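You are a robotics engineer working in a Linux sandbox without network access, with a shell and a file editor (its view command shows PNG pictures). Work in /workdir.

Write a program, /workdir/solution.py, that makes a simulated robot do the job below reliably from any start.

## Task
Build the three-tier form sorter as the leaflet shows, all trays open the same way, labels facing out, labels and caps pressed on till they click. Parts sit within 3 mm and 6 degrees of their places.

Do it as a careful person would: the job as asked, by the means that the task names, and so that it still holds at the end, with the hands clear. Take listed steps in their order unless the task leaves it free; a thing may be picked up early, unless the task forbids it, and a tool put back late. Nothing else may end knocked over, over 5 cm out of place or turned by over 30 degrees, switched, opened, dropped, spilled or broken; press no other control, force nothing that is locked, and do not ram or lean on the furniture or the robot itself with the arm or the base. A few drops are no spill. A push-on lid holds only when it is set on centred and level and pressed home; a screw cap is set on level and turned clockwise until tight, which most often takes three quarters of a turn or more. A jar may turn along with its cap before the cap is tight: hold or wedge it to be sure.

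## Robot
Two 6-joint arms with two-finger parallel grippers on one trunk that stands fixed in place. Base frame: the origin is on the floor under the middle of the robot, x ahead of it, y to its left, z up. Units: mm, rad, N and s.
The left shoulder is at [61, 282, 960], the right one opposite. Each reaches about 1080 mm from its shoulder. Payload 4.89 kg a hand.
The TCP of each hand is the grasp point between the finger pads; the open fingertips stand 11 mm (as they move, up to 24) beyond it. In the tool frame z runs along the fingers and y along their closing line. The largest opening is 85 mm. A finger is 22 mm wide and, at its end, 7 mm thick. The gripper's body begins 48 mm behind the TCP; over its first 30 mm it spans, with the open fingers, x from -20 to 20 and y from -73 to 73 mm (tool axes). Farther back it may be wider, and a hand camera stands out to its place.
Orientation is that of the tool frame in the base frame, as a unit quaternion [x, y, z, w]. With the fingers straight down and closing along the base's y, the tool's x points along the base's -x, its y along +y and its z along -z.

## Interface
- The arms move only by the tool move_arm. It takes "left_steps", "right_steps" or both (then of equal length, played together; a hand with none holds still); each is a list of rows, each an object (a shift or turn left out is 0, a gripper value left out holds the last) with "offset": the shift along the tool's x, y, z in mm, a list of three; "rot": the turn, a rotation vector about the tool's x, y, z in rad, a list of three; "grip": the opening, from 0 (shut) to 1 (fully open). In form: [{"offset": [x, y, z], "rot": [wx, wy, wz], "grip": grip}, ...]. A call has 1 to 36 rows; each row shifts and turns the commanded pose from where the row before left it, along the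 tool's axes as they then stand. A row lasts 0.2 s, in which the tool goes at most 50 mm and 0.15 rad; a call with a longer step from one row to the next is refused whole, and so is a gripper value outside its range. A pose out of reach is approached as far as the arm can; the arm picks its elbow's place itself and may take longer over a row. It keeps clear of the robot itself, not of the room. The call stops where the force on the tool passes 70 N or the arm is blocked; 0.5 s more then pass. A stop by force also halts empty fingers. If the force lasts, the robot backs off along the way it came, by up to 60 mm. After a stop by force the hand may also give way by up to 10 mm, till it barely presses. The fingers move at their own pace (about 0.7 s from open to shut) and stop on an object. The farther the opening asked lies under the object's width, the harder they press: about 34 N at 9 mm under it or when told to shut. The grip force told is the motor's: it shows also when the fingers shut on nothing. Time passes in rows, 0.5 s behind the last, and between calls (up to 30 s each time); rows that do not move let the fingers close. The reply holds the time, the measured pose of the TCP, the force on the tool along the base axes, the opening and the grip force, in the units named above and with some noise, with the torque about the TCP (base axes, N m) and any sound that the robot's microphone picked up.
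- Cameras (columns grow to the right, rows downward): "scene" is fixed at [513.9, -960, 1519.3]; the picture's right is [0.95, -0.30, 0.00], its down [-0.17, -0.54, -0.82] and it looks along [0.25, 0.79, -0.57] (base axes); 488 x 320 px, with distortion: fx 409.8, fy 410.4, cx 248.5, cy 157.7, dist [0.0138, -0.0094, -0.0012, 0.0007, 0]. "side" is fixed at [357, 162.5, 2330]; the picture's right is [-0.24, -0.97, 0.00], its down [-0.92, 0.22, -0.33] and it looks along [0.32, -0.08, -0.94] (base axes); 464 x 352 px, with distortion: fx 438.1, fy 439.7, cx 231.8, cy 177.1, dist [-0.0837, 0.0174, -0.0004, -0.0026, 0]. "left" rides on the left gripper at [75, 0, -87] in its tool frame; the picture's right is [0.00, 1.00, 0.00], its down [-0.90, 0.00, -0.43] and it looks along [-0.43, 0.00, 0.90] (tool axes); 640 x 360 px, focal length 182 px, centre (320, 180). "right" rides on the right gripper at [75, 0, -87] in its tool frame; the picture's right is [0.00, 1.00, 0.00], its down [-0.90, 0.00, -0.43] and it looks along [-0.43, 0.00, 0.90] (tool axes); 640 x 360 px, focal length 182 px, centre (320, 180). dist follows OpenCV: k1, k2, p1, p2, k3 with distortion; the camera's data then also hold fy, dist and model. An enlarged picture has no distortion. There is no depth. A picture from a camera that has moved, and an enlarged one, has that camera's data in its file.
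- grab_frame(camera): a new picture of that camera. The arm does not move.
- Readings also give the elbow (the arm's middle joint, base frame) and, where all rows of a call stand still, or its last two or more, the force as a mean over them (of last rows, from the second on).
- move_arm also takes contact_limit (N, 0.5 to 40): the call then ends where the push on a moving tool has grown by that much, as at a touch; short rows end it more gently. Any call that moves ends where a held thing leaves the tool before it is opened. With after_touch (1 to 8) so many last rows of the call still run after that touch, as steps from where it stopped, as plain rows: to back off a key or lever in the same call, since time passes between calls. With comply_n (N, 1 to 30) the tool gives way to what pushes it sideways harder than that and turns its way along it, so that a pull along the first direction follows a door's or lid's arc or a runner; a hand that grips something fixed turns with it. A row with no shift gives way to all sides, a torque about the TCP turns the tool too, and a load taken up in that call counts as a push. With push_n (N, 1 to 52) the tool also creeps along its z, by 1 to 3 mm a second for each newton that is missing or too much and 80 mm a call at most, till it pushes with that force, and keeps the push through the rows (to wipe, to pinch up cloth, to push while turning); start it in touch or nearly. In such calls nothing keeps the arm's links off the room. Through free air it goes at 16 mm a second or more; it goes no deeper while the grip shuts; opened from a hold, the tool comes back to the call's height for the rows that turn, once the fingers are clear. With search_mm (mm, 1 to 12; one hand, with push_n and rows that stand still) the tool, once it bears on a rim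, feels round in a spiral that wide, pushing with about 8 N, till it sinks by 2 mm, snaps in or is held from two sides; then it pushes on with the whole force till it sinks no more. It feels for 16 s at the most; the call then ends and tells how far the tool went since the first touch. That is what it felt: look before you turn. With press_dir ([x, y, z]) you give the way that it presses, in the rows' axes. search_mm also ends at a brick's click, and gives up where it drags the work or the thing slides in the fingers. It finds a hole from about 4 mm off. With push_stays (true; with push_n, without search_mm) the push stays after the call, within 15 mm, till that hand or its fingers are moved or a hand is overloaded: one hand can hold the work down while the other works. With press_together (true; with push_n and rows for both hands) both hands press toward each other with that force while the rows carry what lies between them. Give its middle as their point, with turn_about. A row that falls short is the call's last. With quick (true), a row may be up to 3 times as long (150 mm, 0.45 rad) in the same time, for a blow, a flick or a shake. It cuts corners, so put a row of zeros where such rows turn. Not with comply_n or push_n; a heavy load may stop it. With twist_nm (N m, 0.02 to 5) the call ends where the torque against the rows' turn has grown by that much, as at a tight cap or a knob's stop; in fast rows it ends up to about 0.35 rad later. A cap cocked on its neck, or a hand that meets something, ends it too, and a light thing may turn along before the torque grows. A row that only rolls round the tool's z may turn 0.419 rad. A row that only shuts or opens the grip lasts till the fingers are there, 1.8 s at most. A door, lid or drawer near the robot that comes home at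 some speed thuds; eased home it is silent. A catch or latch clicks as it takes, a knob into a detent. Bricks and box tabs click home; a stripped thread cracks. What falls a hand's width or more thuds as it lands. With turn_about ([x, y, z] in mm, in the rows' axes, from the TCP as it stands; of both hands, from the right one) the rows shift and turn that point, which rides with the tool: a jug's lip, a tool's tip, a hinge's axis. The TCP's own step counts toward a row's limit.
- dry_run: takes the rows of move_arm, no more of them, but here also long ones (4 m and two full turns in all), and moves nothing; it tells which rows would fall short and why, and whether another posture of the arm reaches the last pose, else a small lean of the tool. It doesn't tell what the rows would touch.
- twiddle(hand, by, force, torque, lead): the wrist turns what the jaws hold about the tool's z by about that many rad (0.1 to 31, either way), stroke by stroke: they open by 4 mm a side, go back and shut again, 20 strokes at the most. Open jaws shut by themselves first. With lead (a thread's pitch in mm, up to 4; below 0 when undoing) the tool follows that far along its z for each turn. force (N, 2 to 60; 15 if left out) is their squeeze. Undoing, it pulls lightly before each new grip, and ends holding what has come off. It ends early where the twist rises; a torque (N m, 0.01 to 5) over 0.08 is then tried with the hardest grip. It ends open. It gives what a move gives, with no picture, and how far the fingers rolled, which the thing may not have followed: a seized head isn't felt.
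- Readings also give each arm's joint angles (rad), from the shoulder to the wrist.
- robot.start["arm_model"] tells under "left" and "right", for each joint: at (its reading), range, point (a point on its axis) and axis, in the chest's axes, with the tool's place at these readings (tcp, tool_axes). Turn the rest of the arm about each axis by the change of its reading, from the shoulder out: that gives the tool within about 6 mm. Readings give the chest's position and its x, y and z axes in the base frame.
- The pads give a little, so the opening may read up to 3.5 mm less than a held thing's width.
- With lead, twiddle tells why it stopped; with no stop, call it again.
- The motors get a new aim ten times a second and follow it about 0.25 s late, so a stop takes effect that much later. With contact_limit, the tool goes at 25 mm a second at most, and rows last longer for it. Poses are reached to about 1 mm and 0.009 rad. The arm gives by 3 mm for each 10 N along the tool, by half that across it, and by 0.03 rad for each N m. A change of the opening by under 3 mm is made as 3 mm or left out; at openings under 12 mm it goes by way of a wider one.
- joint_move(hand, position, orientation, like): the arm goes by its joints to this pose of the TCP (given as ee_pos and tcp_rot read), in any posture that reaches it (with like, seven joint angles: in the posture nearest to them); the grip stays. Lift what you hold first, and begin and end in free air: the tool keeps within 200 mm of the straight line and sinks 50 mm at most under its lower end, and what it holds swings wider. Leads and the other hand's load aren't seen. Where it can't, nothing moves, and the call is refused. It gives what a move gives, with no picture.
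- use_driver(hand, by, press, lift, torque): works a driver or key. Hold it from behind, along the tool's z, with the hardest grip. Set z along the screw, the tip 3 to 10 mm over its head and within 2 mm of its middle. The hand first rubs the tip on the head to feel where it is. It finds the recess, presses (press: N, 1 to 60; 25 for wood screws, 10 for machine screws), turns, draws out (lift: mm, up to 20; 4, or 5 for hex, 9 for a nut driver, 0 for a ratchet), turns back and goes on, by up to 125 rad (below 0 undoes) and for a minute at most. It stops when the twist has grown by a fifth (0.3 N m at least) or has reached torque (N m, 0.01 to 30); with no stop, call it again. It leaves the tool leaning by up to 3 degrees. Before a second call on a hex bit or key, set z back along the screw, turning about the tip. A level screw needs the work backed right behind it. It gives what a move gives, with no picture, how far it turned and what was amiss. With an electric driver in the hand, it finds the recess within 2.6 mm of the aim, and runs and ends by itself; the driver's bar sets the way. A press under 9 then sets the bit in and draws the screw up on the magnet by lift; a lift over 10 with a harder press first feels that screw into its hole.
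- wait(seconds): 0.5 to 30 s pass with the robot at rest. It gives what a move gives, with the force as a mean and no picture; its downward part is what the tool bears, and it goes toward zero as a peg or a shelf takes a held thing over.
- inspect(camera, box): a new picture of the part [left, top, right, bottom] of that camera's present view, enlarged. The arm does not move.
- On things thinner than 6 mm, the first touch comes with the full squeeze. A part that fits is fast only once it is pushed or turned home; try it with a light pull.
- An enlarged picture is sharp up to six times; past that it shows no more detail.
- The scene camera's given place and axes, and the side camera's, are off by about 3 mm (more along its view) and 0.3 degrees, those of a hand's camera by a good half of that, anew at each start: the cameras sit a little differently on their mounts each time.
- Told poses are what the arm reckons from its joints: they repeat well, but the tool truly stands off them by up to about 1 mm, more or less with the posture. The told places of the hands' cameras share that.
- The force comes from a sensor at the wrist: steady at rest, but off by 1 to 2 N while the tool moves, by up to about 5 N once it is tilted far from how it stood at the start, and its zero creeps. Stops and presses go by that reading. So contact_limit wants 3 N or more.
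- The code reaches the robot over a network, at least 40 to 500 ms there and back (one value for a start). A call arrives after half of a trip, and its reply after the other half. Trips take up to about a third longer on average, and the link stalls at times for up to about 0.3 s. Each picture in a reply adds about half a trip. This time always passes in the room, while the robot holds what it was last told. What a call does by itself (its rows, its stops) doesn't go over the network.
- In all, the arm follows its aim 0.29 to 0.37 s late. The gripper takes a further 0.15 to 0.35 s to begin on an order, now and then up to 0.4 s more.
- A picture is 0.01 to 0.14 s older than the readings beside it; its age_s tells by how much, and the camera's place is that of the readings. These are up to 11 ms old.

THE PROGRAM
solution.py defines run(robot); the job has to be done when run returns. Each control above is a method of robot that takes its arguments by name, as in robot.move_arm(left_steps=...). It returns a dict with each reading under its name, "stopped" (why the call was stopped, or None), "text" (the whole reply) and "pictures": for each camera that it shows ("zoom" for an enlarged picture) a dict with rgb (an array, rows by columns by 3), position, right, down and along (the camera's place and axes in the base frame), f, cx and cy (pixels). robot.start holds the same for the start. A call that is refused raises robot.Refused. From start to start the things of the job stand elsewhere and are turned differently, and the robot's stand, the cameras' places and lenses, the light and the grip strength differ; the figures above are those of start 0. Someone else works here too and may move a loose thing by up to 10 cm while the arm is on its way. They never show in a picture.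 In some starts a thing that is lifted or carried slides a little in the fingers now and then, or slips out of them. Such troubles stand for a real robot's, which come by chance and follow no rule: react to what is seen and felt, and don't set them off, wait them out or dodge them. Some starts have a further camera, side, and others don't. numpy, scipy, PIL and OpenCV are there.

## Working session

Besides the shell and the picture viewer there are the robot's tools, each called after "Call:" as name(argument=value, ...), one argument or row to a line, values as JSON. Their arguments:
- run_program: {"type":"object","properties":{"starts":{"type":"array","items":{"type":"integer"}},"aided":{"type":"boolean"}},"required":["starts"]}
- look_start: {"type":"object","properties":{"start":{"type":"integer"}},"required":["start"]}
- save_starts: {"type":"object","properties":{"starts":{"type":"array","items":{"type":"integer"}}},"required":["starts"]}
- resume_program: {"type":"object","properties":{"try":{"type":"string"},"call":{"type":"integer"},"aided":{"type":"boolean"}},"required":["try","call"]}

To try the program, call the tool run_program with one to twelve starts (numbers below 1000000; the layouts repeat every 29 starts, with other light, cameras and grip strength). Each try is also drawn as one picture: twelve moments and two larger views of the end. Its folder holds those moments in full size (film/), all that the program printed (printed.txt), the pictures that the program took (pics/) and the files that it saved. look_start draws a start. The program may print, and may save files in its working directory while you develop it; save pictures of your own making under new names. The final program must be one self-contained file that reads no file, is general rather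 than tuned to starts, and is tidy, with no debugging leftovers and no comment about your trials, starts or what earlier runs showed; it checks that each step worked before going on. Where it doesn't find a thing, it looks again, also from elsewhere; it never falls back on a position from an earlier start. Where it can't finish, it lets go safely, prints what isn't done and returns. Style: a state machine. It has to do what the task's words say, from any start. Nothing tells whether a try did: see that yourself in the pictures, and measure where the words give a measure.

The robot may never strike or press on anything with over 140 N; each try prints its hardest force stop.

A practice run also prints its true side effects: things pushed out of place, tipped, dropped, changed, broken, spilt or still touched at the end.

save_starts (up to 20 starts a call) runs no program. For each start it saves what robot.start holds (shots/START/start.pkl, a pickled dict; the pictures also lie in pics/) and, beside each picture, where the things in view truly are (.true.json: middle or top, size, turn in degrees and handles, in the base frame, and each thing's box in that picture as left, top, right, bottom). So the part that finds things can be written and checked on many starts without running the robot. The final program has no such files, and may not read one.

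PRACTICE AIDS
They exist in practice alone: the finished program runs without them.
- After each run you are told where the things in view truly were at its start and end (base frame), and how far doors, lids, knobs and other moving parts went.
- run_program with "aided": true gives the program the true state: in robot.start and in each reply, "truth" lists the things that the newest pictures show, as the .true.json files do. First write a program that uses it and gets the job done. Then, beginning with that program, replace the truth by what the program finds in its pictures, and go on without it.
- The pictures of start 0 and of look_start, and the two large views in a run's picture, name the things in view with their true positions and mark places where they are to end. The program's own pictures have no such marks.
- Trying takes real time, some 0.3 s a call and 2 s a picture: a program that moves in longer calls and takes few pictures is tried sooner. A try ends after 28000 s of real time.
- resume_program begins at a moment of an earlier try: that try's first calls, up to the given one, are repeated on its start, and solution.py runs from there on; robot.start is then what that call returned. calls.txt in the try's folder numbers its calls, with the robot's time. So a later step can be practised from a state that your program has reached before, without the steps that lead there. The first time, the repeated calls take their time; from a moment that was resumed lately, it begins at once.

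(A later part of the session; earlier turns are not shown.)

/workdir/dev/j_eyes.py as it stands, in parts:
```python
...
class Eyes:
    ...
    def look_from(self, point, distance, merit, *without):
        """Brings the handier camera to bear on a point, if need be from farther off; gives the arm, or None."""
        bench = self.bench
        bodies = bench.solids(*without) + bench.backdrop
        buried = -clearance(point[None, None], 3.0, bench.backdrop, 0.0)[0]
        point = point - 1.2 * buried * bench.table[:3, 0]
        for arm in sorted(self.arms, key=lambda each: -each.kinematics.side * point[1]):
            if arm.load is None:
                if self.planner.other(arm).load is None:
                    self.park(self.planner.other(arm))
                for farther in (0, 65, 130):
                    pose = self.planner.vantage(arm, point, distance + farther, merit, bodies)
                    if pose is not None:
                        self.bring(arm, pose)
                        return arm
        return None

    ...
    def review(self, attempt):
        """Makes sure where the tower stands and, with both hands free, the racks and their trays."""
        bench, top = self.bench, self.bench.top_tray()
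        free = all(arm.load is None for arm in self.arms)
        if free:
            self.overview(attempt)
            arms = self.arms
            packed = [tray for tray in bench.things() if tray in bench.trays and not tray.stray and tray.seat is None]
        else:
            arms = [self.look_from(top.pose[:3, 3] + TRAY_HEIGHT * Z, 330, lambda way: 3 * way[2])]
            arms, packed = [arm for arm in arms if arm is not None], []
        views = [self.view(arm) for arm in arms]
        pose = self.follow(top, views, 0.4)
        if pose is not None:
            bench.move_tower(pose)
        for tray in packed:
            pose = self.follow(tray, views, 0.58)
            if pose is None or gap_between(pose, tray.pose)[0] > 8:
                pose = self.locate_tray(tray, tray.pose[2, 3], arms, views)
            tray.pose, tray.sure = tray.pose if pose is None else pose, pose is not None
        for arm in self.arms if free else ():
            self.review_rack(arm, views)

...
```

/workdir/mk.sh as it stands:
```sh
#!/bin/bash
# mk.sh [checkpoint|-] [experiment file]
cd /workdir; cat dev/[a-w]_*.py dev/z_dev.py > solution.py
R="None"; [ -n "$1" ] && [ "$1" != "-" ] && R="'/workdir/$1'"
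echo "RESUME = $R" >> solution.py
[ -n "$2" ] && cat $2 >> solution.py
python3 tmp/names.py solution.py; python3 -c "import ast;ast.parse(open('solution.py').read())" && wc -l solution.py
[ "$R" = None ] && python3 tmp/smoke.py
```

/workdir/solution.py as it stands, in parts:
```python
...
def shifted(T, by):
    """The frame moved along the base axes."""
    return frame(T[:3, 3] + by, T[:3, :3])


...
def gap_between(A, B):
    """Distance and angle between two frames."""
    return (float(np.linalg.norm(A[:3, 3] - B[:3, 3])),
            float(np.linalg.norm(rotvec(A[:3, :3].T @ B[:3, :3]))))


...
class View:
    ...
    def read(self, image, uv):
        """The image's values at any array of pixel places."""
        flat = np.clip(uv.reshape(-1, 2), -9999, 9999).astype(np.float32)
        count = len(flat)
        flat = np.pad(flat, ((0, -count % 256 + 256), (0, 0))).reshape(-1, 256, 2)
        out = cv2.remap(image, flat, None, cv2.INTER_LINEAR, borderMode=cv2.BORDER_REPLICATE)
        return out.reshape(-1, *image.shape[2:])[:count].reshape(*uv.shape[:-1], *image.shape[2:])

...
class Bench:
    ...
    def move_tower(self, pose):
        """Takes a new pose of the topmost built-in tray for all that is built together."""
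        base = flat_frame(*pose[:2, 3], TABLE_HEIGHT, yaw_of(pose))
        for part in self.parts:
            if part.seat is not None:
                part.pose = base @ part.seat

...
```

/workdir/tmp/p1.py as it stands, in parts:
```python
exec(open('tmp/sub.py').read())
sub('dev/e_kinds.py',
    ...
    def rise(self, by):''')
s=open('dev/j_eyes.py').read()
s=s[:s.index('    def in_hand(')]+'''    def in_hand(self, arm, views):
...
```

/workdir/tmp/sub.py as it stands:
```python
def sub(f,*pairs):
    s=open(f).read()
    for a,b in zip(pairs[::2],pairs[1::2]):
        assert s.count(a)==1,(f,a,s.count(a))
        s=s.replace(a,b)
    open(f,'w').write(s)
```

```bash
cd /workdir && cp old/final_054.py solution.py; cut -c1-150 runs/056_start191/log.txt | grep -v shoved | head -130
```

```text
 118 == choose t=0 cpu=1
 118 == audit t=0 cpu=1
 122 follow blue tray [-4.2 -0.3 -2.8] [-0.0 -0.0 -0.003] 0.71 820
 122 follow green tray [-0.6 -0.0 -1.5] [0.0 0.0 0.001] 0.80 986
 122 follow red tray [0.1 0.3 -4.7] [0.0 -0.0 0.001] 0.82 990
 123 refit riser [4.3 -3.4 -0.1] [0.0 0.0 0.0] 0.15 98 1.00
 124 refit riser [0.8 -1.9 0.2] [0.0 -0.0 -0.0] 0.22 106 1.00
 127 refit riser [-1.9 -4.2 -0.2] [-0.0 -0.0 0.0] 0.27 101 1.00
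 128 refit riser [3.7 -2.8 -0.6] [0.0 0.0 -0.0] 0.45 93 1.00
 129 refit riser [1.1 1.7 -0.0] [0.0 -0.0 0.0] 0.76 106 1.00
 130 refit riser [3.1 -0.5 -0.2] [-0.0 -0.0 -0.0] 0.87 92 1.00
 131 refit riser [4.6 0.4 -1.0] [-0.0 -0.0 -0.0] 0.84 55 1.00
 131 == choose t=241 cpu=5
 131 == examine t=241 cpu=5
 139 at home riser [0.0 0.0 0.0] 0.00 0
 139 at home riser [3.8 0.4 0.5] 0.80 318
 139 == choose t=260 cpu=5
 139 == press t=260 cpu=5
 142 touch left True [0.4 -0.2 0.1] [0.1 0.1 0.9]
 143 pushed 15 [0.3 -0.3 -0.0] [-1.3 0.4 14.3] False None
 145 == check t=273 cpu=5
 146 refit riser [1.1 0.9 -2.0] [-0.029 -0.009 -0.0] 0.26 91 1.00
 146 SETBACK the riser is not seen in its seat 
 146 == recover t=273 cpu=5
 150 follow blue tray [1.6 -0.1 -3.3] [0.0 0.0 0.005] 0.71 885
 150 follow green tray [-0.3 -0.8 -1.3] [0.0 0.0 0.002] 0.78 984
 150 follow red tray [-0.4 0.1 -4.3] [-0.0 0.0 -0.002] 0.81 990
 150 == choose t=281 cpu=8
 150 == examine t=281 cpu=8
 157 at home riser [0.0 0.0 0.0] 0.00 0
 157 at home riser [2.2 -0.1 0.5] 0.84 315
 157 == choose t=298 cpu=9
 157 == press t=298 cpu=9
 160 touch left True [-0.04 0.142 0.073] [0.1 0.0 1.0]
 161 pushed 15 [1.2 0.1 -0.0] [-1.7 0.3 14.8] False None
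 163 == check t=311 cpu=9
 164 refit riser [1.4 -0.4 0.7] [0.006 0.035 -0.0] 0.65 106 1.00
 164 == tick t=311 cpu=9
 164 == choose t=311 cpu=9
 164 == examine t=311 cpu=9
 170 at home riser [0.0 0.0 0.0] 0.00 0
 170 at home riser [1.4 -0.3 0.1] 0.83 315
 170 == choose t=320 cpu=9
 170 == press t=320 cpu=9
 173 touch left True [0.7 -0.4 -0.7] [0.3 -1.6 1.7]
 174 pushed 15 [0.9 -0.5 -0.8] [-1.3 -1.2 14.6] False None
 176 == check t=332 cpu=9
 177 refit riser [0.9 -0.6 1.1] [-0.001 -0.004 0.0] 0.79 105 1.00
 177 == tick t=332 cpu=9
 177 == choose t=332 cpu=9
 177 == examine t=332 cpu=9
 185 at home riser [0.0 0.0 0.0] 0.00 0
 185 at home riser [4.5 0.0 -1.0] 0.20 287
 185 unrecognised riser [748.5 -29.6 796.0] 0.63
 185 == choose t=350 cpu=13
 185 == search t=350 cpu=13
 189 at home riser [0.0 0.0 0.0] 0.00 0
 189 at home riser [-0.2 4.7 -0.4] 0.34 191
 189 by edges 1.09 [725.2 -24.0 811.5] 1.07 [715.8 4.4 751.1] 0.93 [719.0 44.8 746.6]
 193 at home riser [0.0 0.0 0.0] 0.00 0
 193 at home riser [-0.9 -3.7 -0.0] 0.24 196
 193 by edges 0.84 [718.0 -11.3 748.3] 0.76 [810.0 -11.0 746.0] 0.71 [699.9 -175.9 754.0]
 200 at home riser [0.0 0.0 0.0] 0.00 0
 200 at home riser [3.6 5.6 0.4] 0.33 184
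 200 by edges 1.13 [722.6 54.7 751.4] 1.11 [931.7 74.3 754.1] 1.02 [941.8 -2.3 771.4]
 204 at home riser [0.0 0.0 0.0] 0.00 0
 204 at home riser [-1.3 3.9 2.0] 0.31 164
 204 by edges 1.60 [715.8 51.0 749.2] 1.03 [699.1 43.3 777.8] 0.88 [778.5 -84.7 759.9]
 209 at home riser [0.9 1.0 -0.4] 0.73 35
 209 at home riser [-1.5 0.4 0.0] 0.42 92
 209 by edges 1.22 [881.7 3.5 745.7] 1.02 [794.7 -16.0 752.5] 1.00 [839.4 -86.2 795.3]
 215 at home riser [0.0 0.0 0.0] 0.00 0
 215 at home riser [0.0 0.0 0.0] 0.00 0
 215 by edges 1.28 [653.1 286.5 750.7] 1.01 [772.4 154.3 746.0] 0.84 [703.9 233.7 754.8]
 220 at home riser [0.5 0.0 -0.3] 0.91 163
 220 == choose t=444 cpu=24
 220 plan riser 0.90 0.06 0.96 0.74
 220 move front right riser on the blue tray right 0.90 14.00 True <755.5 -325.1 799.2 x[-0.82  0.58  0.  ] z[-0.  0. -1.]> <750.6 -30.0 796.0 x[0.98 
 220 == fetch t=444 cpu=26
 222 refit riser [0.1 -0.5 0.0] [-0.001 -0.0 0.0] 0.75 91 1.00
 225 gripped False [0.3 0.4 -0.4] [-0.006 0.002 0.007] 14.00 [0.5 -0.1 1.2]
 226 == carry t=459 cpu=26
 229 in hand riser [0.0 0.3 -0.1] [0.002 0.012 -0.0] 0.67 0.67 98
 229 == line_up t=464 cpu=26
 232 refit blue tray [2.5 0.4 -0.7] [0.0 -0.001 -0.004] 0.84 264 1.00
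 232 in hand riser [-0.4 -0.1 0.3] [0.007 0.014 0.0] 0.71 0.71 101
 232 == insert t=466 cpu=27
 233 over [0.0 -0.5 17.6] [-0.006 0.004 0.002] [-0.6 0.6 0.7]
 234 down True [0.4 -0.1 0.7] [0.002 -0.001 0.0] [-0.7 0.3 1.7]
 236 == check t=474 cpu=27
 237 refit riser [0.5 0.4 0.9] [0.002 -0.005 0.0] 0.83 106 1.00
 237 == tick t=474 cpu=27
 237 == choose t=474 cpu=27
 237 == audit t=474 cpu=27
 241 follow blue tray [-2.7 0.2 -3.2] [0.0 0.0 0.002] 0.73 798
 241 follow green tray [-0.1 0.4 -1.2] [0.0 0.0 -0.001] 0.80 986
 241 follow red tray [0.5 -0.2 -4.7] [0.0 -0.0 0.002] 0.80 990
 242 refit riser [2.2 -1.0 0.5] [0.0 -0.0 -0.0] 0.75 105 1.00
 243 refit riser [2.3 0.7 0.4] [0.0 -0.0 0.0] 0.77 106 1.00
 243 == choose t=483 cpu=30
 243 plan green tray 0.73 0.06 0.79 0.65
 243 move green tray left 0.73 3.00 True <763.6 389.9 781.8 x[-1.   -0.09  0.  ] z[-0.  0. -1.]> <820.6 77.5 816.0 x[0.98 0.2  0.  ] z[0. 0. 1.]>
 243 == fetch t=483 cpu=30
 246 refit green tray [1.2 -0.8 0.4] [-0.004 0.002 -0.0] 0.85 400 1.00
 249 gripped False [-0.4 -0.2 -0.4] [0.002 0.002 -0.002] 3.70 [0.4 1.1 -0.7]
 250 == carry t=502 cpu=30
 252 in hand green tray [0.3 0.1 -0.3] [-0.003 0.002 -0.005] 0.77 0.77 240
 252 == line_up t=506 cpu=30
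 256 refit blue tray [2.6 0.3 0.1] [-0.001 -0.001 -0.003] 0.82 263 1.00
 256 in hand green tray [0.2 0.1 -0.4] [-0.004 0.002 -0.005] 0.80 0.80 240
 258 == insert t=514 cpu=31
 259 over [-0.1 -0.1 17.1] [-0.002 -0.002 -0.0] [0.0 0.4 -3.4]
 260 down True [0.2 0.1 -1.5] [-0.001 0.001 0.002] [0.6 -0.7 -1.6]
 262 == check t=521 cpu=31
 263 refit green tray [0.2 0.4 -0.8] [-0.002 0.001 0.002] 0.83 433 1.00
 263 == tick t=521 cpu=31
 263 == choose t=521 cpu=31
```

```bash
cd /workdir && cat > tmp/ed.py <<'EOF'
exec(open('tmp/sub.py').read())
sub('dev/j_eyes.py','''        if pose is not None:
            bench.move_tower(pose)
        for tray in packed:''','''        if pose is not None:
            slight = gap_between(pose, top.pose)[0] < 6
            bench.move_tower(shifted(pose, 0.6 * slight * (top.pose - pose)[:3, 3]))
        for tray in packed:''','''        """Makes sure where the tower stands and, with both hands free, the racks and their trays."""
''','''        """Makes sure where the tower stands and, with both hands free, the racks and their trays.

        These views are far ones, so a slight shift of the tower is believed only in part.
        """
''')
EOF
python3 tmp/ed.py && ./mk.sh - && python3 mkfinal.py && cp solution.py old/final_057.py && rm -rf old/dev_057 && cp -r dev old/dev_057 && diff old/final_054.py solution.py; grep -n "note(\|keep(\|checkpoint\|open(\|truth" solution.py; df -h /workdir | tail -1
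```

```text
UNDEFINED run experiment
2882 solution.py
smoke ok
2755 lines, longest 119

unused in _plane {'self'}
unused in read {'self'}
unused in hand_costs {'self'}
unused in spare {'self'}
unused in legs {'self'}
unused in ways {'self'}
unused in in_seat {'self'}
1985c1985,1988
<         """Makes sure where the tower stands and, with both hands free, the racks and their trays."""
---
>         """Makes sure where the tower stands and, with both hands free, the racks and their trays.
> 
>         These views are far ones, so a slight shift of the tower is believed only in part.
>         """
1996,2000c1999,2005
<         for tray in [top, *packed]:
<             pose = self.refit(tray, views, (3, 3, 0.5, 0, 0, 0.02), 0.55)
<             if pose is None and tray is top:
<                 pose = self.refit(tray, views, (12, 12, 0.5, 0, 0, 0.09), 0.6)
<             if pose is None:
---
>         pose = self.follow(top, views, 0.4)
>         if pose is not None:
>             slight = gap_between(pose, top.pose)[0] < 6
>             bench.move_tower(shifted(pose, 0.6 * slight * (top.pose - pose)[:3, 3]))
>         for tray in packed:
>             pose = self.follow(tray, views, 0.58)
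>             if pose is None or gap_between(pose, tray.pose)[0] > 8:
2002,2005c2007
<             if tray is not top:
<                 tray.pose, tray.sure = tray.pose if pose is None else pose, pose is not None
<             elif pose is not None:
<                 bench.move_tower(pose @ flat_frame(0, 0, 0, np.pi * (pose[:3, 0] @ top.pose[:3, 0] < 0)))
---
>             tray.pose, tray.sure = tray.pose if pose is None else pose, pose is not None
2008a2011,2025
>     def follow(self, tray, views, least):
>         """The pose of a level tray that may have been shoved, or None.
> 
>         Two cameras far off agree on it only if its height is left free.
>         """
>         bodies, level = self.bench.solids(tray), tray.pose[2, 3]
>         guesses = [tray.pose, fit(tray.shape, tray.pose, views, (12, 12, 0.5, 0, 0, 0.09), bodies).pose]
>         anew = find_tray(tray, views, level)
>         if anew is not None:
>             guesses.append(anew @ flat_frame(0, 0, 0, np.pi * (anew[:3, 0] @ tray.pose[:3, 0] < 0)))
>         spread = (3, 3, 3.5 if len(views) > 1 else 0.5, 0, 0, 0.02)
>         found = max((fit(tray.shape, guess, views, spread, bodies) for guess in guesses),
>                     key=lambda each: each.share * min(each.count, 120))
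>         return shifted(found.pose, (level - found.pose[2, 3]) * Z) if found.share > least else None
> 
2013c2030
<         def seen_by(arm):
---
>         def seen_by(arm, fewest=50):
2015c2032
<             return self.refit(part, views, (1.5, 1.5, 1, 0, 0, 0), 0.45) is not None
---
>             return self.refit(part, views, (5, 5, 1.5, 0, 0, 0), 0.52, fewest) is not None
2020c2037
<         return arm is None or seen_by(arm)
---
>         return arm is None or seen_by(arm, 12)
2250c2267
<     def refit(self, part, views, spread, least=0.35):
---
>     def refit(self, part, views, spread, least=0.35, fewest=12):
2254c2271
<         return found.pose if found.share > least and found.count > 12 and painted > 0.4 else None
---
>         return found.pose if found.share > least and found.count > fewest and painted > 0.4 else None
2402,2403c2419
<                 part.seat, part.last_seen, part.missed = None, part.pose[:3, 3], True
<                 part.lose()
---
>                 part.seat, part.last_seen, part.missed, part.sure = None, part.pose[:3, 3], True, False
/dev/vda        252G   21G   61G  26% /
```

Call:
run_program(
  starts=[201,202,203,204,205,206,207,208,209,210,211,212],
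)

```text
start 201: the program ran to its end; ended at 1316 s after 613 calls; force stops 0; side effects: none; picture: runs/057_start201/film.png
truly, at the start (base frame, mm): blue form tray middle [800.0, -13.0, 758.0], turned -95.0 degrees; riser middle [694.0, 389.0, 784.0], turned -93.0 degrees; riser middle [645.0, -390.0, 784.0], turned -93.0 degrees; riser middle [740.0, 387.0, 784.0], turned -93.0 degrees; riser middle [924.0, 377.0, 784.0], turned -93.0 degrees; green form tray middle [801.0, 233.0, 766.0], turned -93.0 degrees; riser middle [691.0, -393.0, 784.0], turned -93.0 degrees; riser middle [786.0, 384.0, 784.0], turned -93.0 degrees; riser middle [875.0, -401.0, 784.0], turned -93.0 degrees; riser middle [737.0, -395.0, 784.0], turned -93.0 degrees; red form tray middle [767.0, -246.0, 766.0], turned -93.0 degrees; divider middle [758.0, -446.0, 768.0], turned -3.0 degrees; blue label clip middle [1038.0, 295.0, 746.0], turned 26.0 degrees; green label clip middle [738.0, 459.0, 754.0], turned 83.0 degrees; red label clip middle [874.0, 461.0, 752.0], turned -171.0 degrees; corner cap middle [868.0, 336.0, 757.0], turned -120.0 degrees
truly, at the end (base frame, mm): blue form tray middle [801.0, -13.0, 758.0], turned -95.0 degrees; riser middle [720.0, 85.0, 796.0], turned -151.0 degrees; riser middle [705.0, -96.0, 872.0], turned -16.0 degrees; riser middle [721.0, 85.0, 872.0], turned 145.0 degrees; riser middle [899.0, 70.0, 796.0], turned 146.0 degrees; green form tray middle [802.0, -13.0, 834.0], turned -95.0 degrees; riser middle [704.0, -96.0, 796.0], turned -40.0 degrees; riser middle [884.0, -111.0, 796.0], turned 5.0 degrees; riser middle [884.0, -112.0, 872.0], turned -176.0 degrees; red form tray middle [803.0, -14.0,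 910.0], turned -95.0 degrees; divider middle [872.0, -19.0, 916.0], turned -95.0 degrees; blue label clip middle [687.0, -3.0, 766.0], turned -95.0 degrees; green label clip middle [688.0, -3.0, 842.0], turned -95.0 degrees; red label clip middle [689.0, -4.0, 918.0], turned -95.0 degrees; corner cap middle [901.0, 69.0, 931.0], turned -36.0 degrees; corner cap middle [885.0, -112.0, 931.0], turned -25.0 degrees
Done: blue label
Done: rear left riser on the blue tray
Done: rear right riser on the blue tray
Done: front left riser on the blue tray
Done: front right riser on the blue tray
Done: green tray
Done: green label
Done: rear left riser on the green tray
Done: rear right riser on the green tray
Done: front left riser on the green tray
Done: front right riser on the green tray
Done: red tray
Done: divider
Setback: the left arm fell short: stopped in row 18 (left hand): the held thing left the tool; the commanded pose is now the measured one
The red label has slipped out of the left hand
Done: red label
Done: rear left cap on the red tray
Done: rear right cap on the red tray
Done: front left cap on the red tray
Done: front right cap on the red tray
The sorter is built.

start 202: the program ran to its end; ended at 1308 s after 710 calls; force stops 0; side effects: none; picture: runs/057_start202/film.png
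truly, at the start (base frame, mm): blue form tray middle [883.0, 47.0, 758.0], turned -86.0 degrees; riser middle [721.0, 422.0, 784.0], turned -86.0 degrees; riser middle [770.0, -338.0, 784.0], turned -85.0 degrees; riser middle [767.0, 425.0, 784.0], turned -86.0 degrees; riser middle [951.0, 438.0, 784.0], turned -86.0 degrees; green form tray middle [846.0, 280.0, 766.0], turned -86.0 degrees; riser middle [816.0, -334.0, 784.0], turned -85.0 degrees; riser middle [813.0, 428.0, 784.0], turned -86.0 degrees; riser middle [1000.0, -319.0, 784.0], turned -85.0 degrees; riser middle [862.0, -331.0, 784.0], turned -85.0 degrees; red form tray middle [873.0, -179.0, 766.0], turned -85.0 degrees; divider middle [889.0, -379.0, 768.0], turned 5.0 degrees; blue label clip middle [922.0, 486.0, 758.0], turned 4.0 degrees; green label clip middle [834.0, 524.0, 750.0], turned -174.0 degrees; red label clip middle [752.0, 512.0, 752.0], turned 115.0 degrees; corner cap middle [1066.0, 398.0, 749.0], turned 15.0 degrees
truly, at the end (base frame, mm): blue form tray middle [884.0, 47.0, 758.0], turned -86.0 degrees; riser middle [789.0, 131.0, 872.0], turned 154.0 degrees; riser middle [802.0, -50.0, 796.0], turned -27.0 degrees; riser middle [969.0, 143.0, 872.0], turned 74.0 degrees; riser middle [968.0, 143.0, 796.0], turned 175.0 degrees; green form tray middle [885.0, 46.0, 834.0], turned -86.0 degrees; riser middle [802.0, -51.0, 872.0], turned 14.0 degrees; riser middle [789.0, 131.0, 796.0], turned 114.0 degrees; riser middle [981.0, -38.0, 796.0], turned -85.0 degrees; riser middle [981.0, -39.0, 872.0], turned -146.0 degrees; red form tray middle [885.0, 46.0, 910.0], turned -86.0 degrees; divider middle [955.0, 49.0, 916.0], turned -86.0 degrees; blue label clip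 middle [770.0, 39.0, 766.0], turned -86.0 degrees; green label clip middle [770.0, 38.0, 842.0], turned -86.0 degrees; red label clip middle [771.0, 38.0, 918.0], turned -86.0 degrees; corner cap middle [969.0, 143.0, 931.0], turned -113.0 degrees
Done: blue label
Done: rear left riser on the blue tray
Done: rear right riser on the blue tray
Done: front left riser on the blue tray
Done: front right riser on the blue tray
Done: green tray
Done: green label
Done: rear left riser on the green tray
Done: rear right riser on the green tray
Done: front left riser on the green tray
Done: front right riser on the green tray
Done: red tray
Done: divider
Done: red label
Done: rear left cap on the red tray
Done: rear right cap on the red tray
Done: front left cap on the red tray
Done: front right cap on the red tray
The sorter is built.

start 203: the program ran to its end; ended at 1820 s after 869 calls; force stops 1, the hardest at 70 N; side effects: none; picture: runs/057_start203/film.png
truly, at the start (base frame, mm): blue form tray middle [830.0, 50.0, 758.0], turned -96.0 degrees; riser middle [713.0, 444.0, 784.0], turned -93.0 degrees; riser middle [672.0, -347.0, 784.0], turned -88.0 degrees; riser middle [759.0, 442.0, 784.0], turned -93.0 degrees; riser middle [943.0, 432.0, 784.0], turned -93.0 degrees; green form tray middle [819.0, 288.0, 766.0], turned -93.0 degrees; riser middle [718.0, -345.0, 784.0], turned -88.0 degrees; riser middle [805.0, 439.0, 784.0], turned -93.0 degrees; riser middle [902.0, -338.0, 784.0], turned -88.0 degrees; riser middle [764.0, -343.0, 784.0], turned -88.0 degrees; red form tray middle [782.0, -193.0, 766.0], turned -88.0 degrees; divider middle [789.0, -393.0, 768.0], turned 2.0 degrees; blue label clip middle [1090.0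, 369.0, 746.0], turned -132.0 degrees; green label clip middle [927.0, 522.0, 750.0], turned -173.0 degrees; red label clip middle [856.0, 514.0, 754.0], turned -67.0 degrees; corner cap middle [851.0, 437.0, 767.0], turned 177.0 degrees
truly, at the end (base frame, mm): blue form tray middle [830.0, 50.0, 758.0], turned -96.0 degrees; riser middle [752.0, 151.0, 872.0], turned -156.0 degrees; riser middle [731.0, -30.0, 872.0], turned -17.0 degrees; riser middle [751.0, 151.0, 796.0], turned -136.0 degrees; riser middle [930.0, 131.0, 796.0], turned 164.0 degrees; green form tray middle [830.0, 50.0, 834.0], turned -96.0 degrees; riser middle [731.0, -30.0, 796.0], turned -37.0 degrees; riser middle [929.0, 131.0, 872.0], turned 44.0 degrees; riser middle [910.0, -50.0, 796.0], turned -75.0 degrees; riser middle [910.0, -50.0, 872.0], turned 144.0 degrees; red form tray middle [830.0, 49.0, 917.0], turned -96.0 degrees; divider middle [789.0, -393.0, 768.0], turned 2.0 degrees; blue label clip middle [716.0, 63.0, 766.0], turned -96.0 degrees; green label clip middle [716.0, 63.0, 842.0], turned -96.0 degrees; red label clip middle [856.0, 514.0, 754.0], turned -67.0 degrees; corner cap middle [851.0, 437.0, 767.0], turned 177.0 degrees
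Done: blue label
Done: rear left riser on the blue tray
Done: rear right riser on the blue tray
Done: front left riser on the blue tray
Done: front right riser on the blue tray
Done: green tray
Done: green label
Done: rear left riser on the green tray
Done: rear right riser on the green tray
Done: front left riser on the green tray
Done: front right riser on the green tray
Setback: the red tray is not seen in its seat
Undone: rear right riser on the green tray
Undone: rear left riser on the green tray
Setback: the right arm fell short: None
Setback: the right arm fell short: None
Setback: the right arm fell short: None
Setback: the right arm fell short: stopped in row 3 (right hand): the force on the tool passed its limit at 70 N (the readings are from after the stop); the commanded pose is now the measured one
Setback: the right arm fell short: None
Setback: the right arm fell short: None
Setback: the right arm fell short: None
Setback: the right arm fell short: None
Setback: the right arm fell short: None
Setback: the right arm fell short: None
Setback: the right arm fell short: None
Setback: the right arm fell short: None
Not done: rear left riser on the green tray, rear right riser on the green tray, red tray, divider, red label, rear left cap on the red tray, rear right cap on the red tray, front left cap on the red tray, front right cap on the red tray

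start 204: the program ran to its end; ended at 1298 s after 681 calls; force stops 0; side effects: none; picture: runs/057_start204/film.png
truly, at the start (base frame, mm): blue form tray middle [872.0, 144.0, 758.0], turned -81.0 degrees; riser middle [671.0, 504.0, 784.0], turned -83.0 degrees; riser middle [769.0, -254.0, 784.0], turned -83.0 degrees; riser middle [717.0, 510.0, 784.0], turned -83.0 degrees; riser middle [899.0, 534.0, 784.0], turned -83.0 degrees; green form tray middle [804.0, 370.0, 766.0], turned -83.0 degrees; riser middle [814.0, -249.0, 784.0], turned -83.0 degrees; riser middle [762.0, 516.0, 784.0], turned -83.0 degrees; riser middle [997.0, -228.0, 784.0], turned -83.0 degrees; riser middle [860.0, -244.0, 784.0], turned -83.0 degrees; red form tray middle [866.0, -92.0, 766.0], turned -83.0 degrees; divider middle [889.0, -291.0, 768.0], turned 7.0 degrees; blue label clip middle [996.0, 506.0, 746.0], turned -6.0 degrees; green label clip middle [727.0, 556.0, 754.0], turned -150.0 degrees; red label clip middle [782.0, 593.0, 754.0], turned -104.0 degrees; corner cap middle [808.0, 522.0, 767.0], turned -173.0 degrees
truly, at the end (base frame, mm): blue form tray middle [871.0, 143.0, 758.0], turned -81.0 degrees; riser middle [769.0, 219.0, 872.0], turned -161.0 degrees; riser middle [798.0, 39.0, 796.0], turned -124.0 degrees; riser middle [946.0, 247.0, 872.0], turned -34.0 degrees; riser middle [946.0, 247.0, 796.0], turned 160.0 degrees; green form tray middle [872.0, 143.0, 834.0], turned -81.0 degrees; riser middle [797.0, 39.0, 872.0], turned -101.0 degrees; riser middle [768.0, 219.0, 796.0], turned 119.0 degrees; riser middle [975.0, 68.0, 796.0], turned -6.0 degrees; riser middle [975.0, 68.0, 872.0], turned -141.0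 degrees; red form tray middle [872.0, 143.0, 910.0], turned -81.0 degrees; divider middle [940.0, 155.0, 916.0], turned -81.0 degrees; blue label clip middle [758.0, 125.0, 766.0], turned -80.0 degrees; green label clip middle [758.0, 125.0, 842.0], turned -81.0 degrees; red label clip middle [758.0, 125.0, 918.0], turned -81.0 degrees; corner cap middle [797.0, 39.0, 931.0], turned -173.0 degrees
Setback: the left arm fell short: stopped in row 13 (left hand): the held thing left the tool; the commanded pose is now the measured one
The blue label has slipped out of the left hand
Done: blue label
Done: rear left riser on the blue tray
Done: rear right riser on the blue tray
Done: front left riser on the blue tray
Done: front right riser on the blue tray
Done: green tray
Done: green label
Setback: the left arm fell short: stopped in row 10 (left hand): the held thing left the tool; the commanded pose is now the measured one
The riser has slipped out of the left hand
Done: rear left riser on the green tray
Done: rear right riser on the green tray
Done: front left riser on the green tray
Done: front right riser on the green tray
Done: red tray
Setback: the left arm fell short: stopped in row 4 (left hand): the held thing left the tool; the commanded pose is now the measured one
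The divider has slipped out of the left hand
Done: divider
Done: red label
Setback: the left arm fell short: stopped in row 8 (left hand): the held thing left the tool; the commanded pose is now the measured one
The cap has slipped out of the left hand
Done: rear left cap on the red tray
Done: rear right cap on the red tray
Done: front left cap on the red tray
Done: front right cap on the red tray
The sorter is built.

start 205: the program ran to its end; ended at 1383 s after 710 calls; force stops 0; side effects: none; picture: runs/057_start205/film.png
truly, at the start (base frame, mm): blue form tray middle [774.0, -15.0, 758.0], turned -90.0 degrees; riser middle [689.0, 371.0, 784.0], turned -93.0 degrees; riser middle [670.0, -410.0, 784.0], turned -92.0 degrees; riser middle [735.0, 369.0, 784.0], turned -93.0 degrees; riser middle [918.0, 360.0, 784.0], turned -93.0 degrees; green form tray middle [797.0, 216.0, 766.0], turned -93.0 degrees; riser middle [716.0, -411.0, 784.0], turned -92.0 degrees; riser middle [780.0, 367.0, 784.0], turned -93.0 degrees; riser middle [900.0, -417.0, 784.0], turned -92.0 degrees; riser middle [762.0, -413.0, 784.0], turned -92.0 degrees; red form tray middle [790.0, -264.0, 766.0], turned -92.0 degrees; divider middle [783.0, -464.0, 768.0], turned -2.0 degrees; blue label clip middle [1084.0, 218.0, 746.0], turned 33.0 degrees; green label clip middle [916.0, 443.0, 752.0], turned -146.0 degrees; red label clip middle [769.0, 433.0, 754.0], turned 141.0 degrees; corner cap middle [973.0, 201.0, 749.0], turned 92.0 degrees
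truly, at the end (base frame, mm): blue form tray middle [768.0, -58.0, 758.0], turned -92.0 degrees; riser middle [682.0, 36.0, 796.0], turned 96.0 degrees; riser middle [676.0, -146.0, 796.0], turned -35.0 degrees; riser middle [683.0, 36.0, 872.0], turned 127.0 degrees; riser middle [862.0, 30.0, 796.0], turned -100.0 degrees; green form tray middle [769.0, -58.0, 834.0], turned -92.0 degrees; riser middle [676.0, -145.0, 872.0], turned 9.0 degrees; riser middle [862.0, 30.0, 872.0], turned 48.0 degrees; riser middle [856.0, -152.0, 796.0], turned -102.0 degrees; riser middle [856.0, -152.0, 872.0], turned -32.0 degrees; red form tray middle [769.0, -57.0, 910.0], turned -92.0 degrees; divider middle [839.0, -60.0, 916.0], turned 88.0 degrees; blue label clip middle [653.0, -54.0, 766.0], turned -92.0 degrees; green label clip middle [654.0, -54.0, 842.0], turned -92.0 degrees; red label clip middle [654.0, -53.0, 918.0], turned -92.0 degrees; corner cap middle [676.0, -145.0, 931.0], turned -109.0 degrees
Done: blue label
Done: rear left riser on the blue tray
Done: rear right riser on the blue tray
Done: front left riser on the blue tray
Done: front right riser on the blue tray
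Setback: the blue tray is not where it was
Setback: the blue tray is not where it was
Done: green tray
Done: green label
Done: rear left riser on the green tray
Done: rear right riser on the green tray
Done: front left riser on the green tray
Done: front right riser on the green tray
Setback: the right arm fell short: stopped in row 4 (right hand): the held thing left the tool; the commanded pose is now the measured one
The red tray has slipped out of the right hand
Done: red tray
Done: divider
Setback: the left arm fell short: stopped in row 20 (left hand): the held thing left the tool; the commanded pose is now the measured one
The red label has slipped out of the left hand
Done: red label
Done: rear left cap on the red tray
Setback: the right arm fell short: stopped in row 29 (right hand): the held thing left the tool; the commanded pose is now the measured one
The cap has slipped out of the right hand
Done: rear right cap on the red tray
Done: front left cap on the red tray
Done: front right cap on the red tray
The sorter is built.

start 206: the program ran to its end; ended at 1168 s after 595 calls; force stops 0; side effects: none; picture: runs/057_start206/film.png
truly, at the start (base frame, mm): blue form tray middle [857.0, 70.0, 758.0], turned -94.0 degrees; riser middle [729.0, 453.0, 784.0], turned -90.0 degrees; riser middle [718.0, -311.0, 784.0], turned -93.0 degrees; riser middle [775.0, 452.0, 784.0], turned -90.0 degrees; riser middle [959.0, 452.0, 784.0], turned -90.0 degrees; green form tray middle [843.0, 302.0, 766.0], turned -90.0 degrees; riser middle [764.0, -314.0, 784.0], turned -93.0 degrees; riser middle [821.0, 452.0, 784.0], turned -90.0 degrees; riser middle [947.0, -325.0, 784.0], turned -93.0 degrees; riser middle [810.0, -317.0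, 784.0], turned -93.0 degrees; red form tray middle [841.0, -168.0, 766.0], turned -93.0 degrees; divider middle [830.0, -368.0, 768.0], turned -3.0 degrees; blue label clip middle [1060.0, 425.0, 746.0], turned -20.0 degrees; green label clip middle [760.0, 537.0, 752.0], turned 68.0 degrees; red label clip middle [959.0, 515.0, 754.0], turned -89.0 degrees; corner cap middle [924.0, 491.0, 757.0], turned -146.0 degrees
truly, at the end (base frame, mm): blue form tray middle [857.0, 70.0, 758.0], turned -95.0 degrees; riser middle [775.0, 167.0, 872.0], turned 165.0 degrees; riser middle [761.0, -14.0, 872.0], turned 6.0 degrees; riser middle [775.0, 167.0, 796.0], turned -134.0 degrees; riser middle [954.0, 153.0, 796.0], turned 166.0 degrees; green form tray middle [857.0, 69.0, 834.0], turned -95.0 degrees; riser middle [760.0, -14.0, 796.0], turned -35.0 degrees; riser middle [954.0, 152.0, 872.0], turned 46.0 degrees; riser middle [940.0, -28.0, 796.0], turned -114.0 degrees; riser middle [940.0, -29.0, 872.0], turned -176.0 degrees; red form tray middle [857.0, 69.0, 910.0], turned -95.0 degrees; divider middle [927.0, 64.0, 916.0], turned 85.0 degrees; blue label clip middle [742.0, 79.0, 766.0], turned -95.0 degrees; green label clip middle [743.0, 78.0, 842.0], turned -95.0 degrees; red label clip middle [743.0, 78.0, 918.0], turned -95.0 degrees; corner cap middle [955.0, 152.0, 931.0], turned 103.0 degrees
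Done: blue label
Done: rear left riser on the blue tray
Done: rear right riser on the blue tray
Done: front left riser on the blue tray
Done: front right riser on the blue tray
Done: green tray
Done: green label
Done: rear left riser on the green tray
Done: rear right riser on the green tray
Done: front left riser on the green tray
Done: front right riser on the green tray
Done: red tray
Setback: the divider does not go home
Done: divider
Done: red label
Done: rear left cap on the red tray
Done: rear right cap on the red tray
Done: front left cap on the red tray
Done: front right cap on the red tray
The sorter is built.

start 207: the program ran to its end; ended at 1139 s after 569 calls; force stops 0; side effects: none; picture: runs/057_start207/film.png
truly, at the start (base frame, mm): blue form tray middle [849.0, 73.0, 758.0], turned -89.0 degrees; riser middle [668.0, 447.0, 784.0], turned -85.0 degrees; riser middle [725.0, -316.0, 784.0], turned -85.0 degrees; riser middle [714.0, 451.0, 784.0], turned -85.0 degrees; riser middle [897.0, 467.0, 784.0], turned -85.0 degrees; green form tray middle [795.0, 307.0, 766.0], turned -85.0 degrees; riser middle [771.0, -313.0, 784.0], turned -85.0 degrees; riser middle [760.0, 455.0, 784.0], turned -85.0 degrees; riser middle [954.0, -298.0, 784.0], turned -85.0 degrees; riser middle [817.0, -309.0, 784.0], turned -85.0 degrees; red form tray middle [827.0, -158.0, 766.0], turned -85.0 degrees; divider middle [843.0, -357.0, 768.0], turned 5.0 degrees; blue label clip middle [1072.0, 452.0, 746.0], turned -16.0 degrees; green label clip middle [877.0, 560.0, 750.0], turned -28.0 degrees; red label clip middle [658.0, 535.0, 751.0], turned 55.0 degrees; corner cap middle [805.0, 459.0, 767.0], turned -175.0 degrees
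truly, at the end (base frame, mm): blue form tray middle [850.0, 73.0, 758.0], turned -90.0 degrees; riser middle [760.0, 163.0, 872.0], turned 150.0 degrees; riser middle [761.0, -19.0, 872.0], turned 10.0 degrees; riser middle [940.0, 164.0, 872.0], turned 50.0 degrees; riser middle [939.0, 164.0, 796.0], turned 151.0 degrees; green form tray middle [850.0, 73.0, 834.0], turned -90.0 degrees; riser middle [761.0, -19.0, 796.0], turned -30.0 degrees; riser middle [760.0, 163.0, 796.0], turned 106.0 degrees; riser middle [941.0, -18.0, 796.0], turned -89.0 degrees; riser middle [941.0, -18.0, 872.0], turned -150.0 degrees; red form tray middle [851.0, 73.0, 910.0], turned -90.0 degrees; divider middle [920.0, 74.0, 916.0], turned 90.0 degrees; blue label clip middle [735.0, 72.0, 766.0], turned -90.0 degrees; green label clip middle [735.0, 72.0, 842.0], turned -90.0 degrees; red label clip middle [736.0, 72.0, 918.0], turned -90.0 degrees; corner cap middle [940.0, 164.0, 931.0], turned 40.0 degrees
Setback: the left arm fell short: stopped in row 18 (left hand): the held thing left the tool; the commanded pose is now the measured one
The blue label has slipped out of the left hand
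Done: blue label
Done: rear left riser on the blue tray
Done: rear right riser on the blue tray
Done: front left riser on the blue tray
Done: front right riser on the blue tray
Done: green tray
Done: green label
Done: rear left riser on the green tray
Done: rear right riser on the green tray
Done: front left riser on the green tray
Done: front right riser on the green tray
Done: red tray
Done: divider
Done: red label
Done: rear left cap on the red tray
Done: rear right cap on the red tray
Done: front left cap on the red tray
Done: front right cap on the red tray
The sorter is built.

start 208: the program ran to its end; ended at 1277 s after 564 calls; force stops 0; side effects: none; picture: runs/057_start208/film.png
truly, at the start (base frame, mm): blue form tray middle [787.0, 52.0, 758.0], turned -83.0 degrees; riser middle [644.0, 425.0, 784.0], turned -85.0 degrees; riser middle [713.0, -342.0, 784.0], turned -85.0 degrees; riser middle [690.0, 429.0, 784.0], turned -85.0 degrees; riser middle [873.0, 446.0, 784.0], turned -85.0 degrees; green form tray middle [773.0, 301.0, 766.0], turned -79.0 degrees; riser middle [759.0, -338.0, 784.0], turned -85.0 degrees; riser middle [736.0, 433.0, 784.0], turned -85.0 degrees; riser middle [942.0, -321.0, 784.0], turned -85.0 degrees; riser middle [805.0, -334.0, 784.0], turned -85.0 degrees; red form tray middle [814.0, -182.0, 766.0], turned -85.0 degrees; divider middle [832.0, -381.0, 768.0], turned 5.0 degrees; blue label clip middle [844.0, 493.0, 758.0], turned 5.0 degrees; green label clip middle [623.0, 514.0, 751.0], turned 115.0 degrees; red label clip middle [707.0, 509.0, 754.0], turned 84.0 degrees; corner cap middle [951.0, 292.0, 749.0], turned -131.0 degrees
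truly, at the end (base frame, mm): blue form tray middle [787.0, 52.0, 758.0], turned -83.0 degrees; riser middle [689.0, 132.0, 872.0], turned 136.0 degrees; riser middle [709.0, -49.0, 796.0], turned -25.0 degrees; riser middle [688.0, 132.0, 796.0], turned 117.0 degrees; riser middle [866.0, 153.0, 796.0], turned 136.0 degrees; green form tray middle [788.0, 52.0, 834.0], turned -83.0 degrees; riser middle [710.0, -49.0, 872.0], turned -5.0 degrees; riser middle [867.0, 153.0, 872.0], turned 136.0 degrees; riser middle [887.0, -28.0, 796.0], turned -62.0 degrees; riser middle [888.0, -28.0, 872.0], turned 77.0 degrees; red form tray middle [789.0, 52.0, 910.0], turned -83.0 degrees; divider middle [858.0, 60.0, 916.0], turned 97.0 degrees; blue label clip middle [673.0, 39.0, 766.0], turned -83.0 degrees; green label clip middle [674.0, 39.0, 842.0], turned -83.0 degrees; red label clip middle [675.0, 39.0, 918.0], turned -83.0 degrees; corner cap middle [710.0, -49.0, 931.0], turned -102.0 degrees
Done: blue label
Done: rear left riser on the blue tray
Done: rear right riser on the blue tray
Done: front left riser on the blue tray
Done: front right riser on the blue tray
Done: green tray
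Done: green label
Done: rear left riser on the green tray
Done: rear right riser on the green tray
Done: front left riser on the green tray
Done: front right riser on the green tray
Done: red tray
Done: divider
Done: red label
Done: rear left cap on the red tray
Done: rear right cap on the red tray
Done: front left cap on the red tray
Done: front right cap on the red tray
The sorter is built.

start 209: the program ran to its end; ended at 988 s after 549 calls; force stops 0; side effects: none; picture: runs/057_start209/film.png
truly, at the start (base frame, mm): blue form tray middle [823.0, -32.0, 758.0], turned -92.0 degrees; riser middle [695.0, 362.0, 784.0], turned -90.0 degrees; riser middle [683.0, -411.0, 784.0], turned -91.0 degrees; riser middle [741.0, 362.0, 784.0], turned -90.0 degrees; riser middle [925.0, 361.0, 784.0], turned -90.0 degrees; green form tray middle [810.0, 211.0, 766.0], turned -90.0 degrees; riser middle [729.0, -411.0, 784.0], turned -91.0 degrees; riser middle [787.0, 362.0, 784.0], turned -90.0 degrees; riser middle [913.0, -415.0, 784.0], turned -91.0 degrees; riser middle [775.0, -412.0, 784.0], turned -91.0 degrees; red form tray middle [801.0, -263.0, 766.0], turned -91.0 degrees; divider middle [798.0, -463.0, 768.0], turned -1.0 degrees; blue label clip middle [1009.0, 271.0, 746.0], turned 42.0 degrees; green label clip middle [900.0, 443.0, 753.0], turned -139.0 degrees; red label clip middle [735.0, 410.0, 754.0], turned -66.0 degrees; corner cap middle [878.0, 393.0, 757.0], turned -115.0 degrees
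truly, at the end (base frame, mm): blue form tray middle [824.0, -32.0, 758.0], turned -92.0 degrees; riser middle [739.0, 63.0, 872.0], turned 147.0 degrees; riser middle [732.0, -119.0, 872.0], turned 8.0 degrees; riser middle [738.0, 63.0, 796.0], turned 108.0 degrees; riser middle [917.0, 56.0, 796.0], turned 149.0 degrees; green form tray middle [824.0, -32.0, 834.0], turned -92.0 degrees; riser middle [731.0, -119.0, 796.0], turned -33.0 degrees; riser middle [918.0, 56.0, 872.0], turned 68.0 degrees; riser middle [911.0, -126.0, 796.0], turned -73.0 degrees; riser middle [911.0, -126.0, 872.0], turned 148.0 degrees; red form tray middle [825.0, -32.0, 910.0], turned -92.0 degrees; divider middle [895.0, -34.0, 916.0], turned -92.0 degrees; blue label clip middle [709.0, -27.0, 766.0], turned -93.0 degrees; green label clip middle [710.0, -27.0, 842.0], turned -92.0 degrees; red label clip middle [710.0, -27.0, 918.0], turned -92.0 degrees; corner cap middle [738.0, 63.0, 931.0], turned 108.0 degrees
Done: blue label
Done: rear left riser on the blue tray
Done: rear right riser on the blue tray
Done: front left riser on the blue tray
Done: front right riser on the blue tray
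Done: green tray
Done: green label
Done: rear left riser on the green tray
Done: rear right riser on the green tray
Done: front left riser on the green tray
Done: front right riser on the green tray
Done: red tray
Done: divider
Done: red label
Done: rear left cap on the red tray
Done: rear right cap on the red tray
Done: front left cap on the red tray
Done: front right cap on the red tray
The sorter is built.

start 210: the program ran to its end; ended at 1230 s after 635 calls; force stops 0; side effects: none; picture: runs/057_start210/film.png
truly, at the start (base frame, mm): blue form tray middle [843.0, -8.0, 758.0], turned -88.0 degrees; riser middle [718.0, 381.0, 784.0], turned -91.0 degrees; riser middle [744.0, -414.0, 784.0], turned -86.0 degrees; riser middle [764.0, 380.0, 784.0], turned -91.0 degrees; riser middle [948.0, 378.0, 784.0], turned -91.0 degrees; green form tray middle [831.0, 229.0, 766.0], turned -91.0 degrees; riser middle [790.0, -411.0, 784.0], turned -86.0 degrees; riser middle [810.0, 380.0, 784.0], turned -91.0 degrees; riser middle [974.0, -400.0, 784.0], turned -86.0 degrees; riser middle [836.0, -408.0, 784.0], turned -86.0 degrees; red form tray middle [850.0, -257.0, 766.0], turned -86.0 degrees; divider middle [862.0, -457.0, 768.0], turned 4.0 degrees; blue label clip middle [1084.0, 366.0, 746.0], turned 25.0 degrees; green label clip middle [865.0, 461.0, 751.0], turned 177.0 degrees; red label clip middle [707.0, 426.0, 754.0], turned 25.0 degrees; corner cap middle [1013.0, 347.0, 749.0], turned 38.0 degrees
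truly, at the end (base frame, mm): blue form tray middle [844.0, -7.0, 758.0], turned -89.0 degrees; riser middle [752.0, 81.0, 872.0], turned -49.0 degrees; riser middle [757.0, -100.0, 796.0], turned 72.0 degrees; riser middle [752.0, 81.0, 796.0], turned -148.0 degrees; riser middle [932.0, 86.0, 796.0], turned 151.0 degrees; green form tray middle [844.0, -7.0, 834.0], turned -89.0 degrees; riser middle [757.0, -101.0, 872.0], turned 32.0 degrees; riser middle [932.0, 86.0, 872.0], turned 72.0 degrees; riser middle [936.0, -96.0, 796.0], turned -88.0 degrees; riser middle [937.0, -96.0, 872.0], turned 151.0 degrees; red form tray middle [844.0, -7.0, 910.0], turned -89.0 degrees; divider middle [915.0, -5.0, 916.0], turned 91.0 degrees; blue label clip middle [729.0, -10.0, 766.0], turned -89.0 degrees; green label clip middle [730.0, -10.0, 842.0], turned -89.0 degrees; red label clip middle [730.0, -10.0, 918.0], turned -88.0 degrees; corner cap middle [932.0, 86.0, 931.0], turned 103.0 degrees
Done: blue label
Done: rear left riser on the blue tray
Done: rear right riser on the blue tray
Done: front left riser on the blue tray
Done: front right riser on the blue tray
Done: green tray
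Done: green label
Done: rear left riser on the green tray
Done: rear right riser on the green tray
Done: front left riser on the green tray
Done: front right riser on the green tray
Done: red tray
Done: divider
Setback: the left arm fell short: stopped in row 23 (left hand): the held thing left the tool; the commanded pose is now the measured one
The red label has slipped out of the left hand
Done: red label
Done: rear left cap on the red tray
Done: rear right cap on the red tray
Done: front left cap on the red tray
Done: front right cap on the red tray
The sorter is built.

start 211: the program ran to its end; ended at 1044 s after 551 calls; force stops 0; side effects: none; picture: runs/057_start211/film.png
truly, at the start (base frame, mm): blue form tray middle [808.0, -33.0, 758.0], turned -96.0 degrees; riser middle [671.0, 361.0, 784.0], turned -93.0 degrees; riser middle [668.0, -449.0, 784.0], turned -83.0 degrees; riser middle [716.0, 359.0, 784.0], turned -93.0 degrees; riser middle [900.0, 349.0, 784.0], turned -93.0 degrees; green form tray middle [777.0, 205.0, 766.0], turned -93.0 degrees; riser middle [713.0, -444.0, 784.0], turned -83.0 degrees; riser middle [762.0, 356.0, 784.0], turned -93.0 degrees; riser middle [896.0, -422.0, 784.0], turned -83.0 degrees; riser middle [759.0, -438.0, 784.0], turned -83.0 degrees; red form tray middle [764.0, -287.0, 766.0], turned -83.0 degrees; divider middle [788.0, -485.0, 768.0], turned 7.0 degrees; blue label clip middle [1038.0, 262.0, 746.0], turned 97.0 degrees; green label clip middle [674.0, 430.0, 754.0], turned 1.0 degrees; red label clip middle [788.0, 405.0, 758.0], turned -3.0 degrees; corner cap middle [956.0, 232.0, 749.0], turned 94.0 degrees
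truly, at the end (base frame, mm): blue form tray middle [808.0, -33.0, 758.0], turned -96.0 degrees; riser middle [728.0, 66.0, 872.0], turned 164.0 degrees; riser middle [711.0, -114.0, 872.0], turned 5.0 degrees; riser middle [728.0, 66.0, 796.0], turned -155.0 degrees; riser middle [907.0, 48.0, 796.0], turned 145.0 degrees; green form tray middle [809.0, -33.0, 834.0], turned -96.0 degrees; riser middle [710.0, -114.0, 796.0], turned -36.0 degrees; riser middle [907.0, 48.0, 872.0], turned 65.0 degrees; riser middle [889.0, -133.0, 796.0], turned 25.0 degrees; riser middle [890.0, -132.0, 872.0], turned 4.0 degrees; red form tray middle [809.0, -33.0, 910.0], turned -96.0 degrees; divider middle [879.0, -39.0, 916.0], turned -96.0 degrees; blue label clip middle [694.0, -22.0, 766.0], turned -96.0 degrees; green label clip middle [695.0, -22.0, 842.0], turned -96.0 degrees; red label clip middle [695.0, -22.0, 918.0], turned -96.0 degrees; corner cap middle [711.0, -115.0, 931.0], turned -163.0 degrees
Done: blue label
Done: rear left riser on the blue tray
Done: rear right riser on the blue tray
Done: front left riser on the blue tray
Done: front right riser on the blue tray
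Done: green tray
Done: green label
Done: rear left riser on the green tray
Done: rear right riser on the green tray
Done: front left riser on the green tray
Done: front right riser on the green tray
Done: red tray
Done: divider
Done: red label
Done: rear left cap on the red tray
Done: rear right cap on the red tray
Done: front left cap on the red tray
Done: front right cap on the red tray
The sorter is built.

start 212: the program ran to its end; ended at 1184 s after 621 calls; force stops 0; side effects: none; picture: runs/057_start212/film.png
truly, at the start (base frame, mm): blue form tray middle [831.0, -102.0, 758.0], turned -86.0 degrees; riser middle [715.0, 300.0, 784.0], turned -94.0 degrees; riser middle [650.0, -493.0, 784.0], turned -90.0 degrees; riser middle [761.0, 296.0, 784.0], turned -94.0 degrees; riser middle [945.0, 283.0, 784.0], turned -94.0 degrees; green form tray middle [819.0, 142.0, 766.0], turned -94.0 degrees; riser middle [696.0, -493.0, 784.0], turned -90.0 degrees; riser middle [807.0, 293.0, 784.0], turned -94.0 degrees; riser middle [880.0, -494.0, 784.0], turned -90.0 degrees; riser middle [742.0, -493.0, 784.0], turned -90.0 degrees; red form tray middle [765.0, -343.0, 766.0], turned -90.0 degrees; divider middle [764.0, -543.0, 768.0], turned 0.0 degrees; blue label clip middle [1058.0, 214.0, 746.0], turned -98.0 degrees; green label clip middle [766.0, 360.0, 754.0], turned 39.0 degrees; red label clip middle [686.0, 383.0, 746.0], turned 38.0 degrees; corner cap middle [893.0, 257.0, 757.0], turned -167.0 degrees
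truly, at the end (base frame, mm): blue form tray middle [831.0, -101.0, 758.0], turned -86.0 degrees; riser middle [736.0, -15.0, 796.0], turned -147.0 degrees; riser middle [748.0, -196.0, 872.0], turned 55.0 degrees; riser middle [737.0, -15.0, 872.0], turned 73.0 degrees; riser middle [916.0, -4.0, 796.0], turned 154.0 degrees; green form tray middle [832.0, -101.0, 834.0], turned -87.0 degrees; riser middle [927.0, -186.0, 872.0], turned 152.0 degrees; riser middle [917.0, -5.0, 872.0], turned 73.0 degrees; riser middle [927.0, -186.0, 796.0], turned 74.0 degrees; riser middle [748.0, -197.0, 796.0], turned 57.0 degrees; red form tray middle [832.0, -101.0, 910.0], turned -87.0 degrees; divider middle [902.0, -96.0, 916.0], turned -87.0 degrees; blue label clip middle [717.0, -108.0, 766.0], turned -86.0 degrees; green label clip middle [717.0, -108.0, 842.0], turned -86.0 degrees; red label clip middle [718.0, -107.0, 918.0], turned -87.0 degrees; corner cap middle [917.0, -4.0, 931.0], turned -49.0 degrees
Done: blue label
Done: rear left riser on the blue tray
Done: rear right riser on the blue tray
Done: front left riser on the blue tray
Done: front right riser on the blue tray
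Done: green tray
Done: green label
Done: rear left riser on the green tray
Done: rear right riser on the green tray
Done: front left riser on the green tray
Done: front right riser on the green tray
Done: red tray
Done: divider
Setback: the left arm fell short: stopped in row 22 (left hand): the held thing left the tool; the commanded pose is now the measured one
The red label has slipped out of the left hand
Done: red label
Setback: the left arm fell short: stopped in row 4 (left hand): the held thing left the tool; the commanded pose is now the measured one
The cap has slipped out of the left hand
Done: rear left cap on the red tray
Done: rear right cap on the red tray
Done: front left cap on the red tray
Done: front right cap on the red tray
The sorter is built.
```

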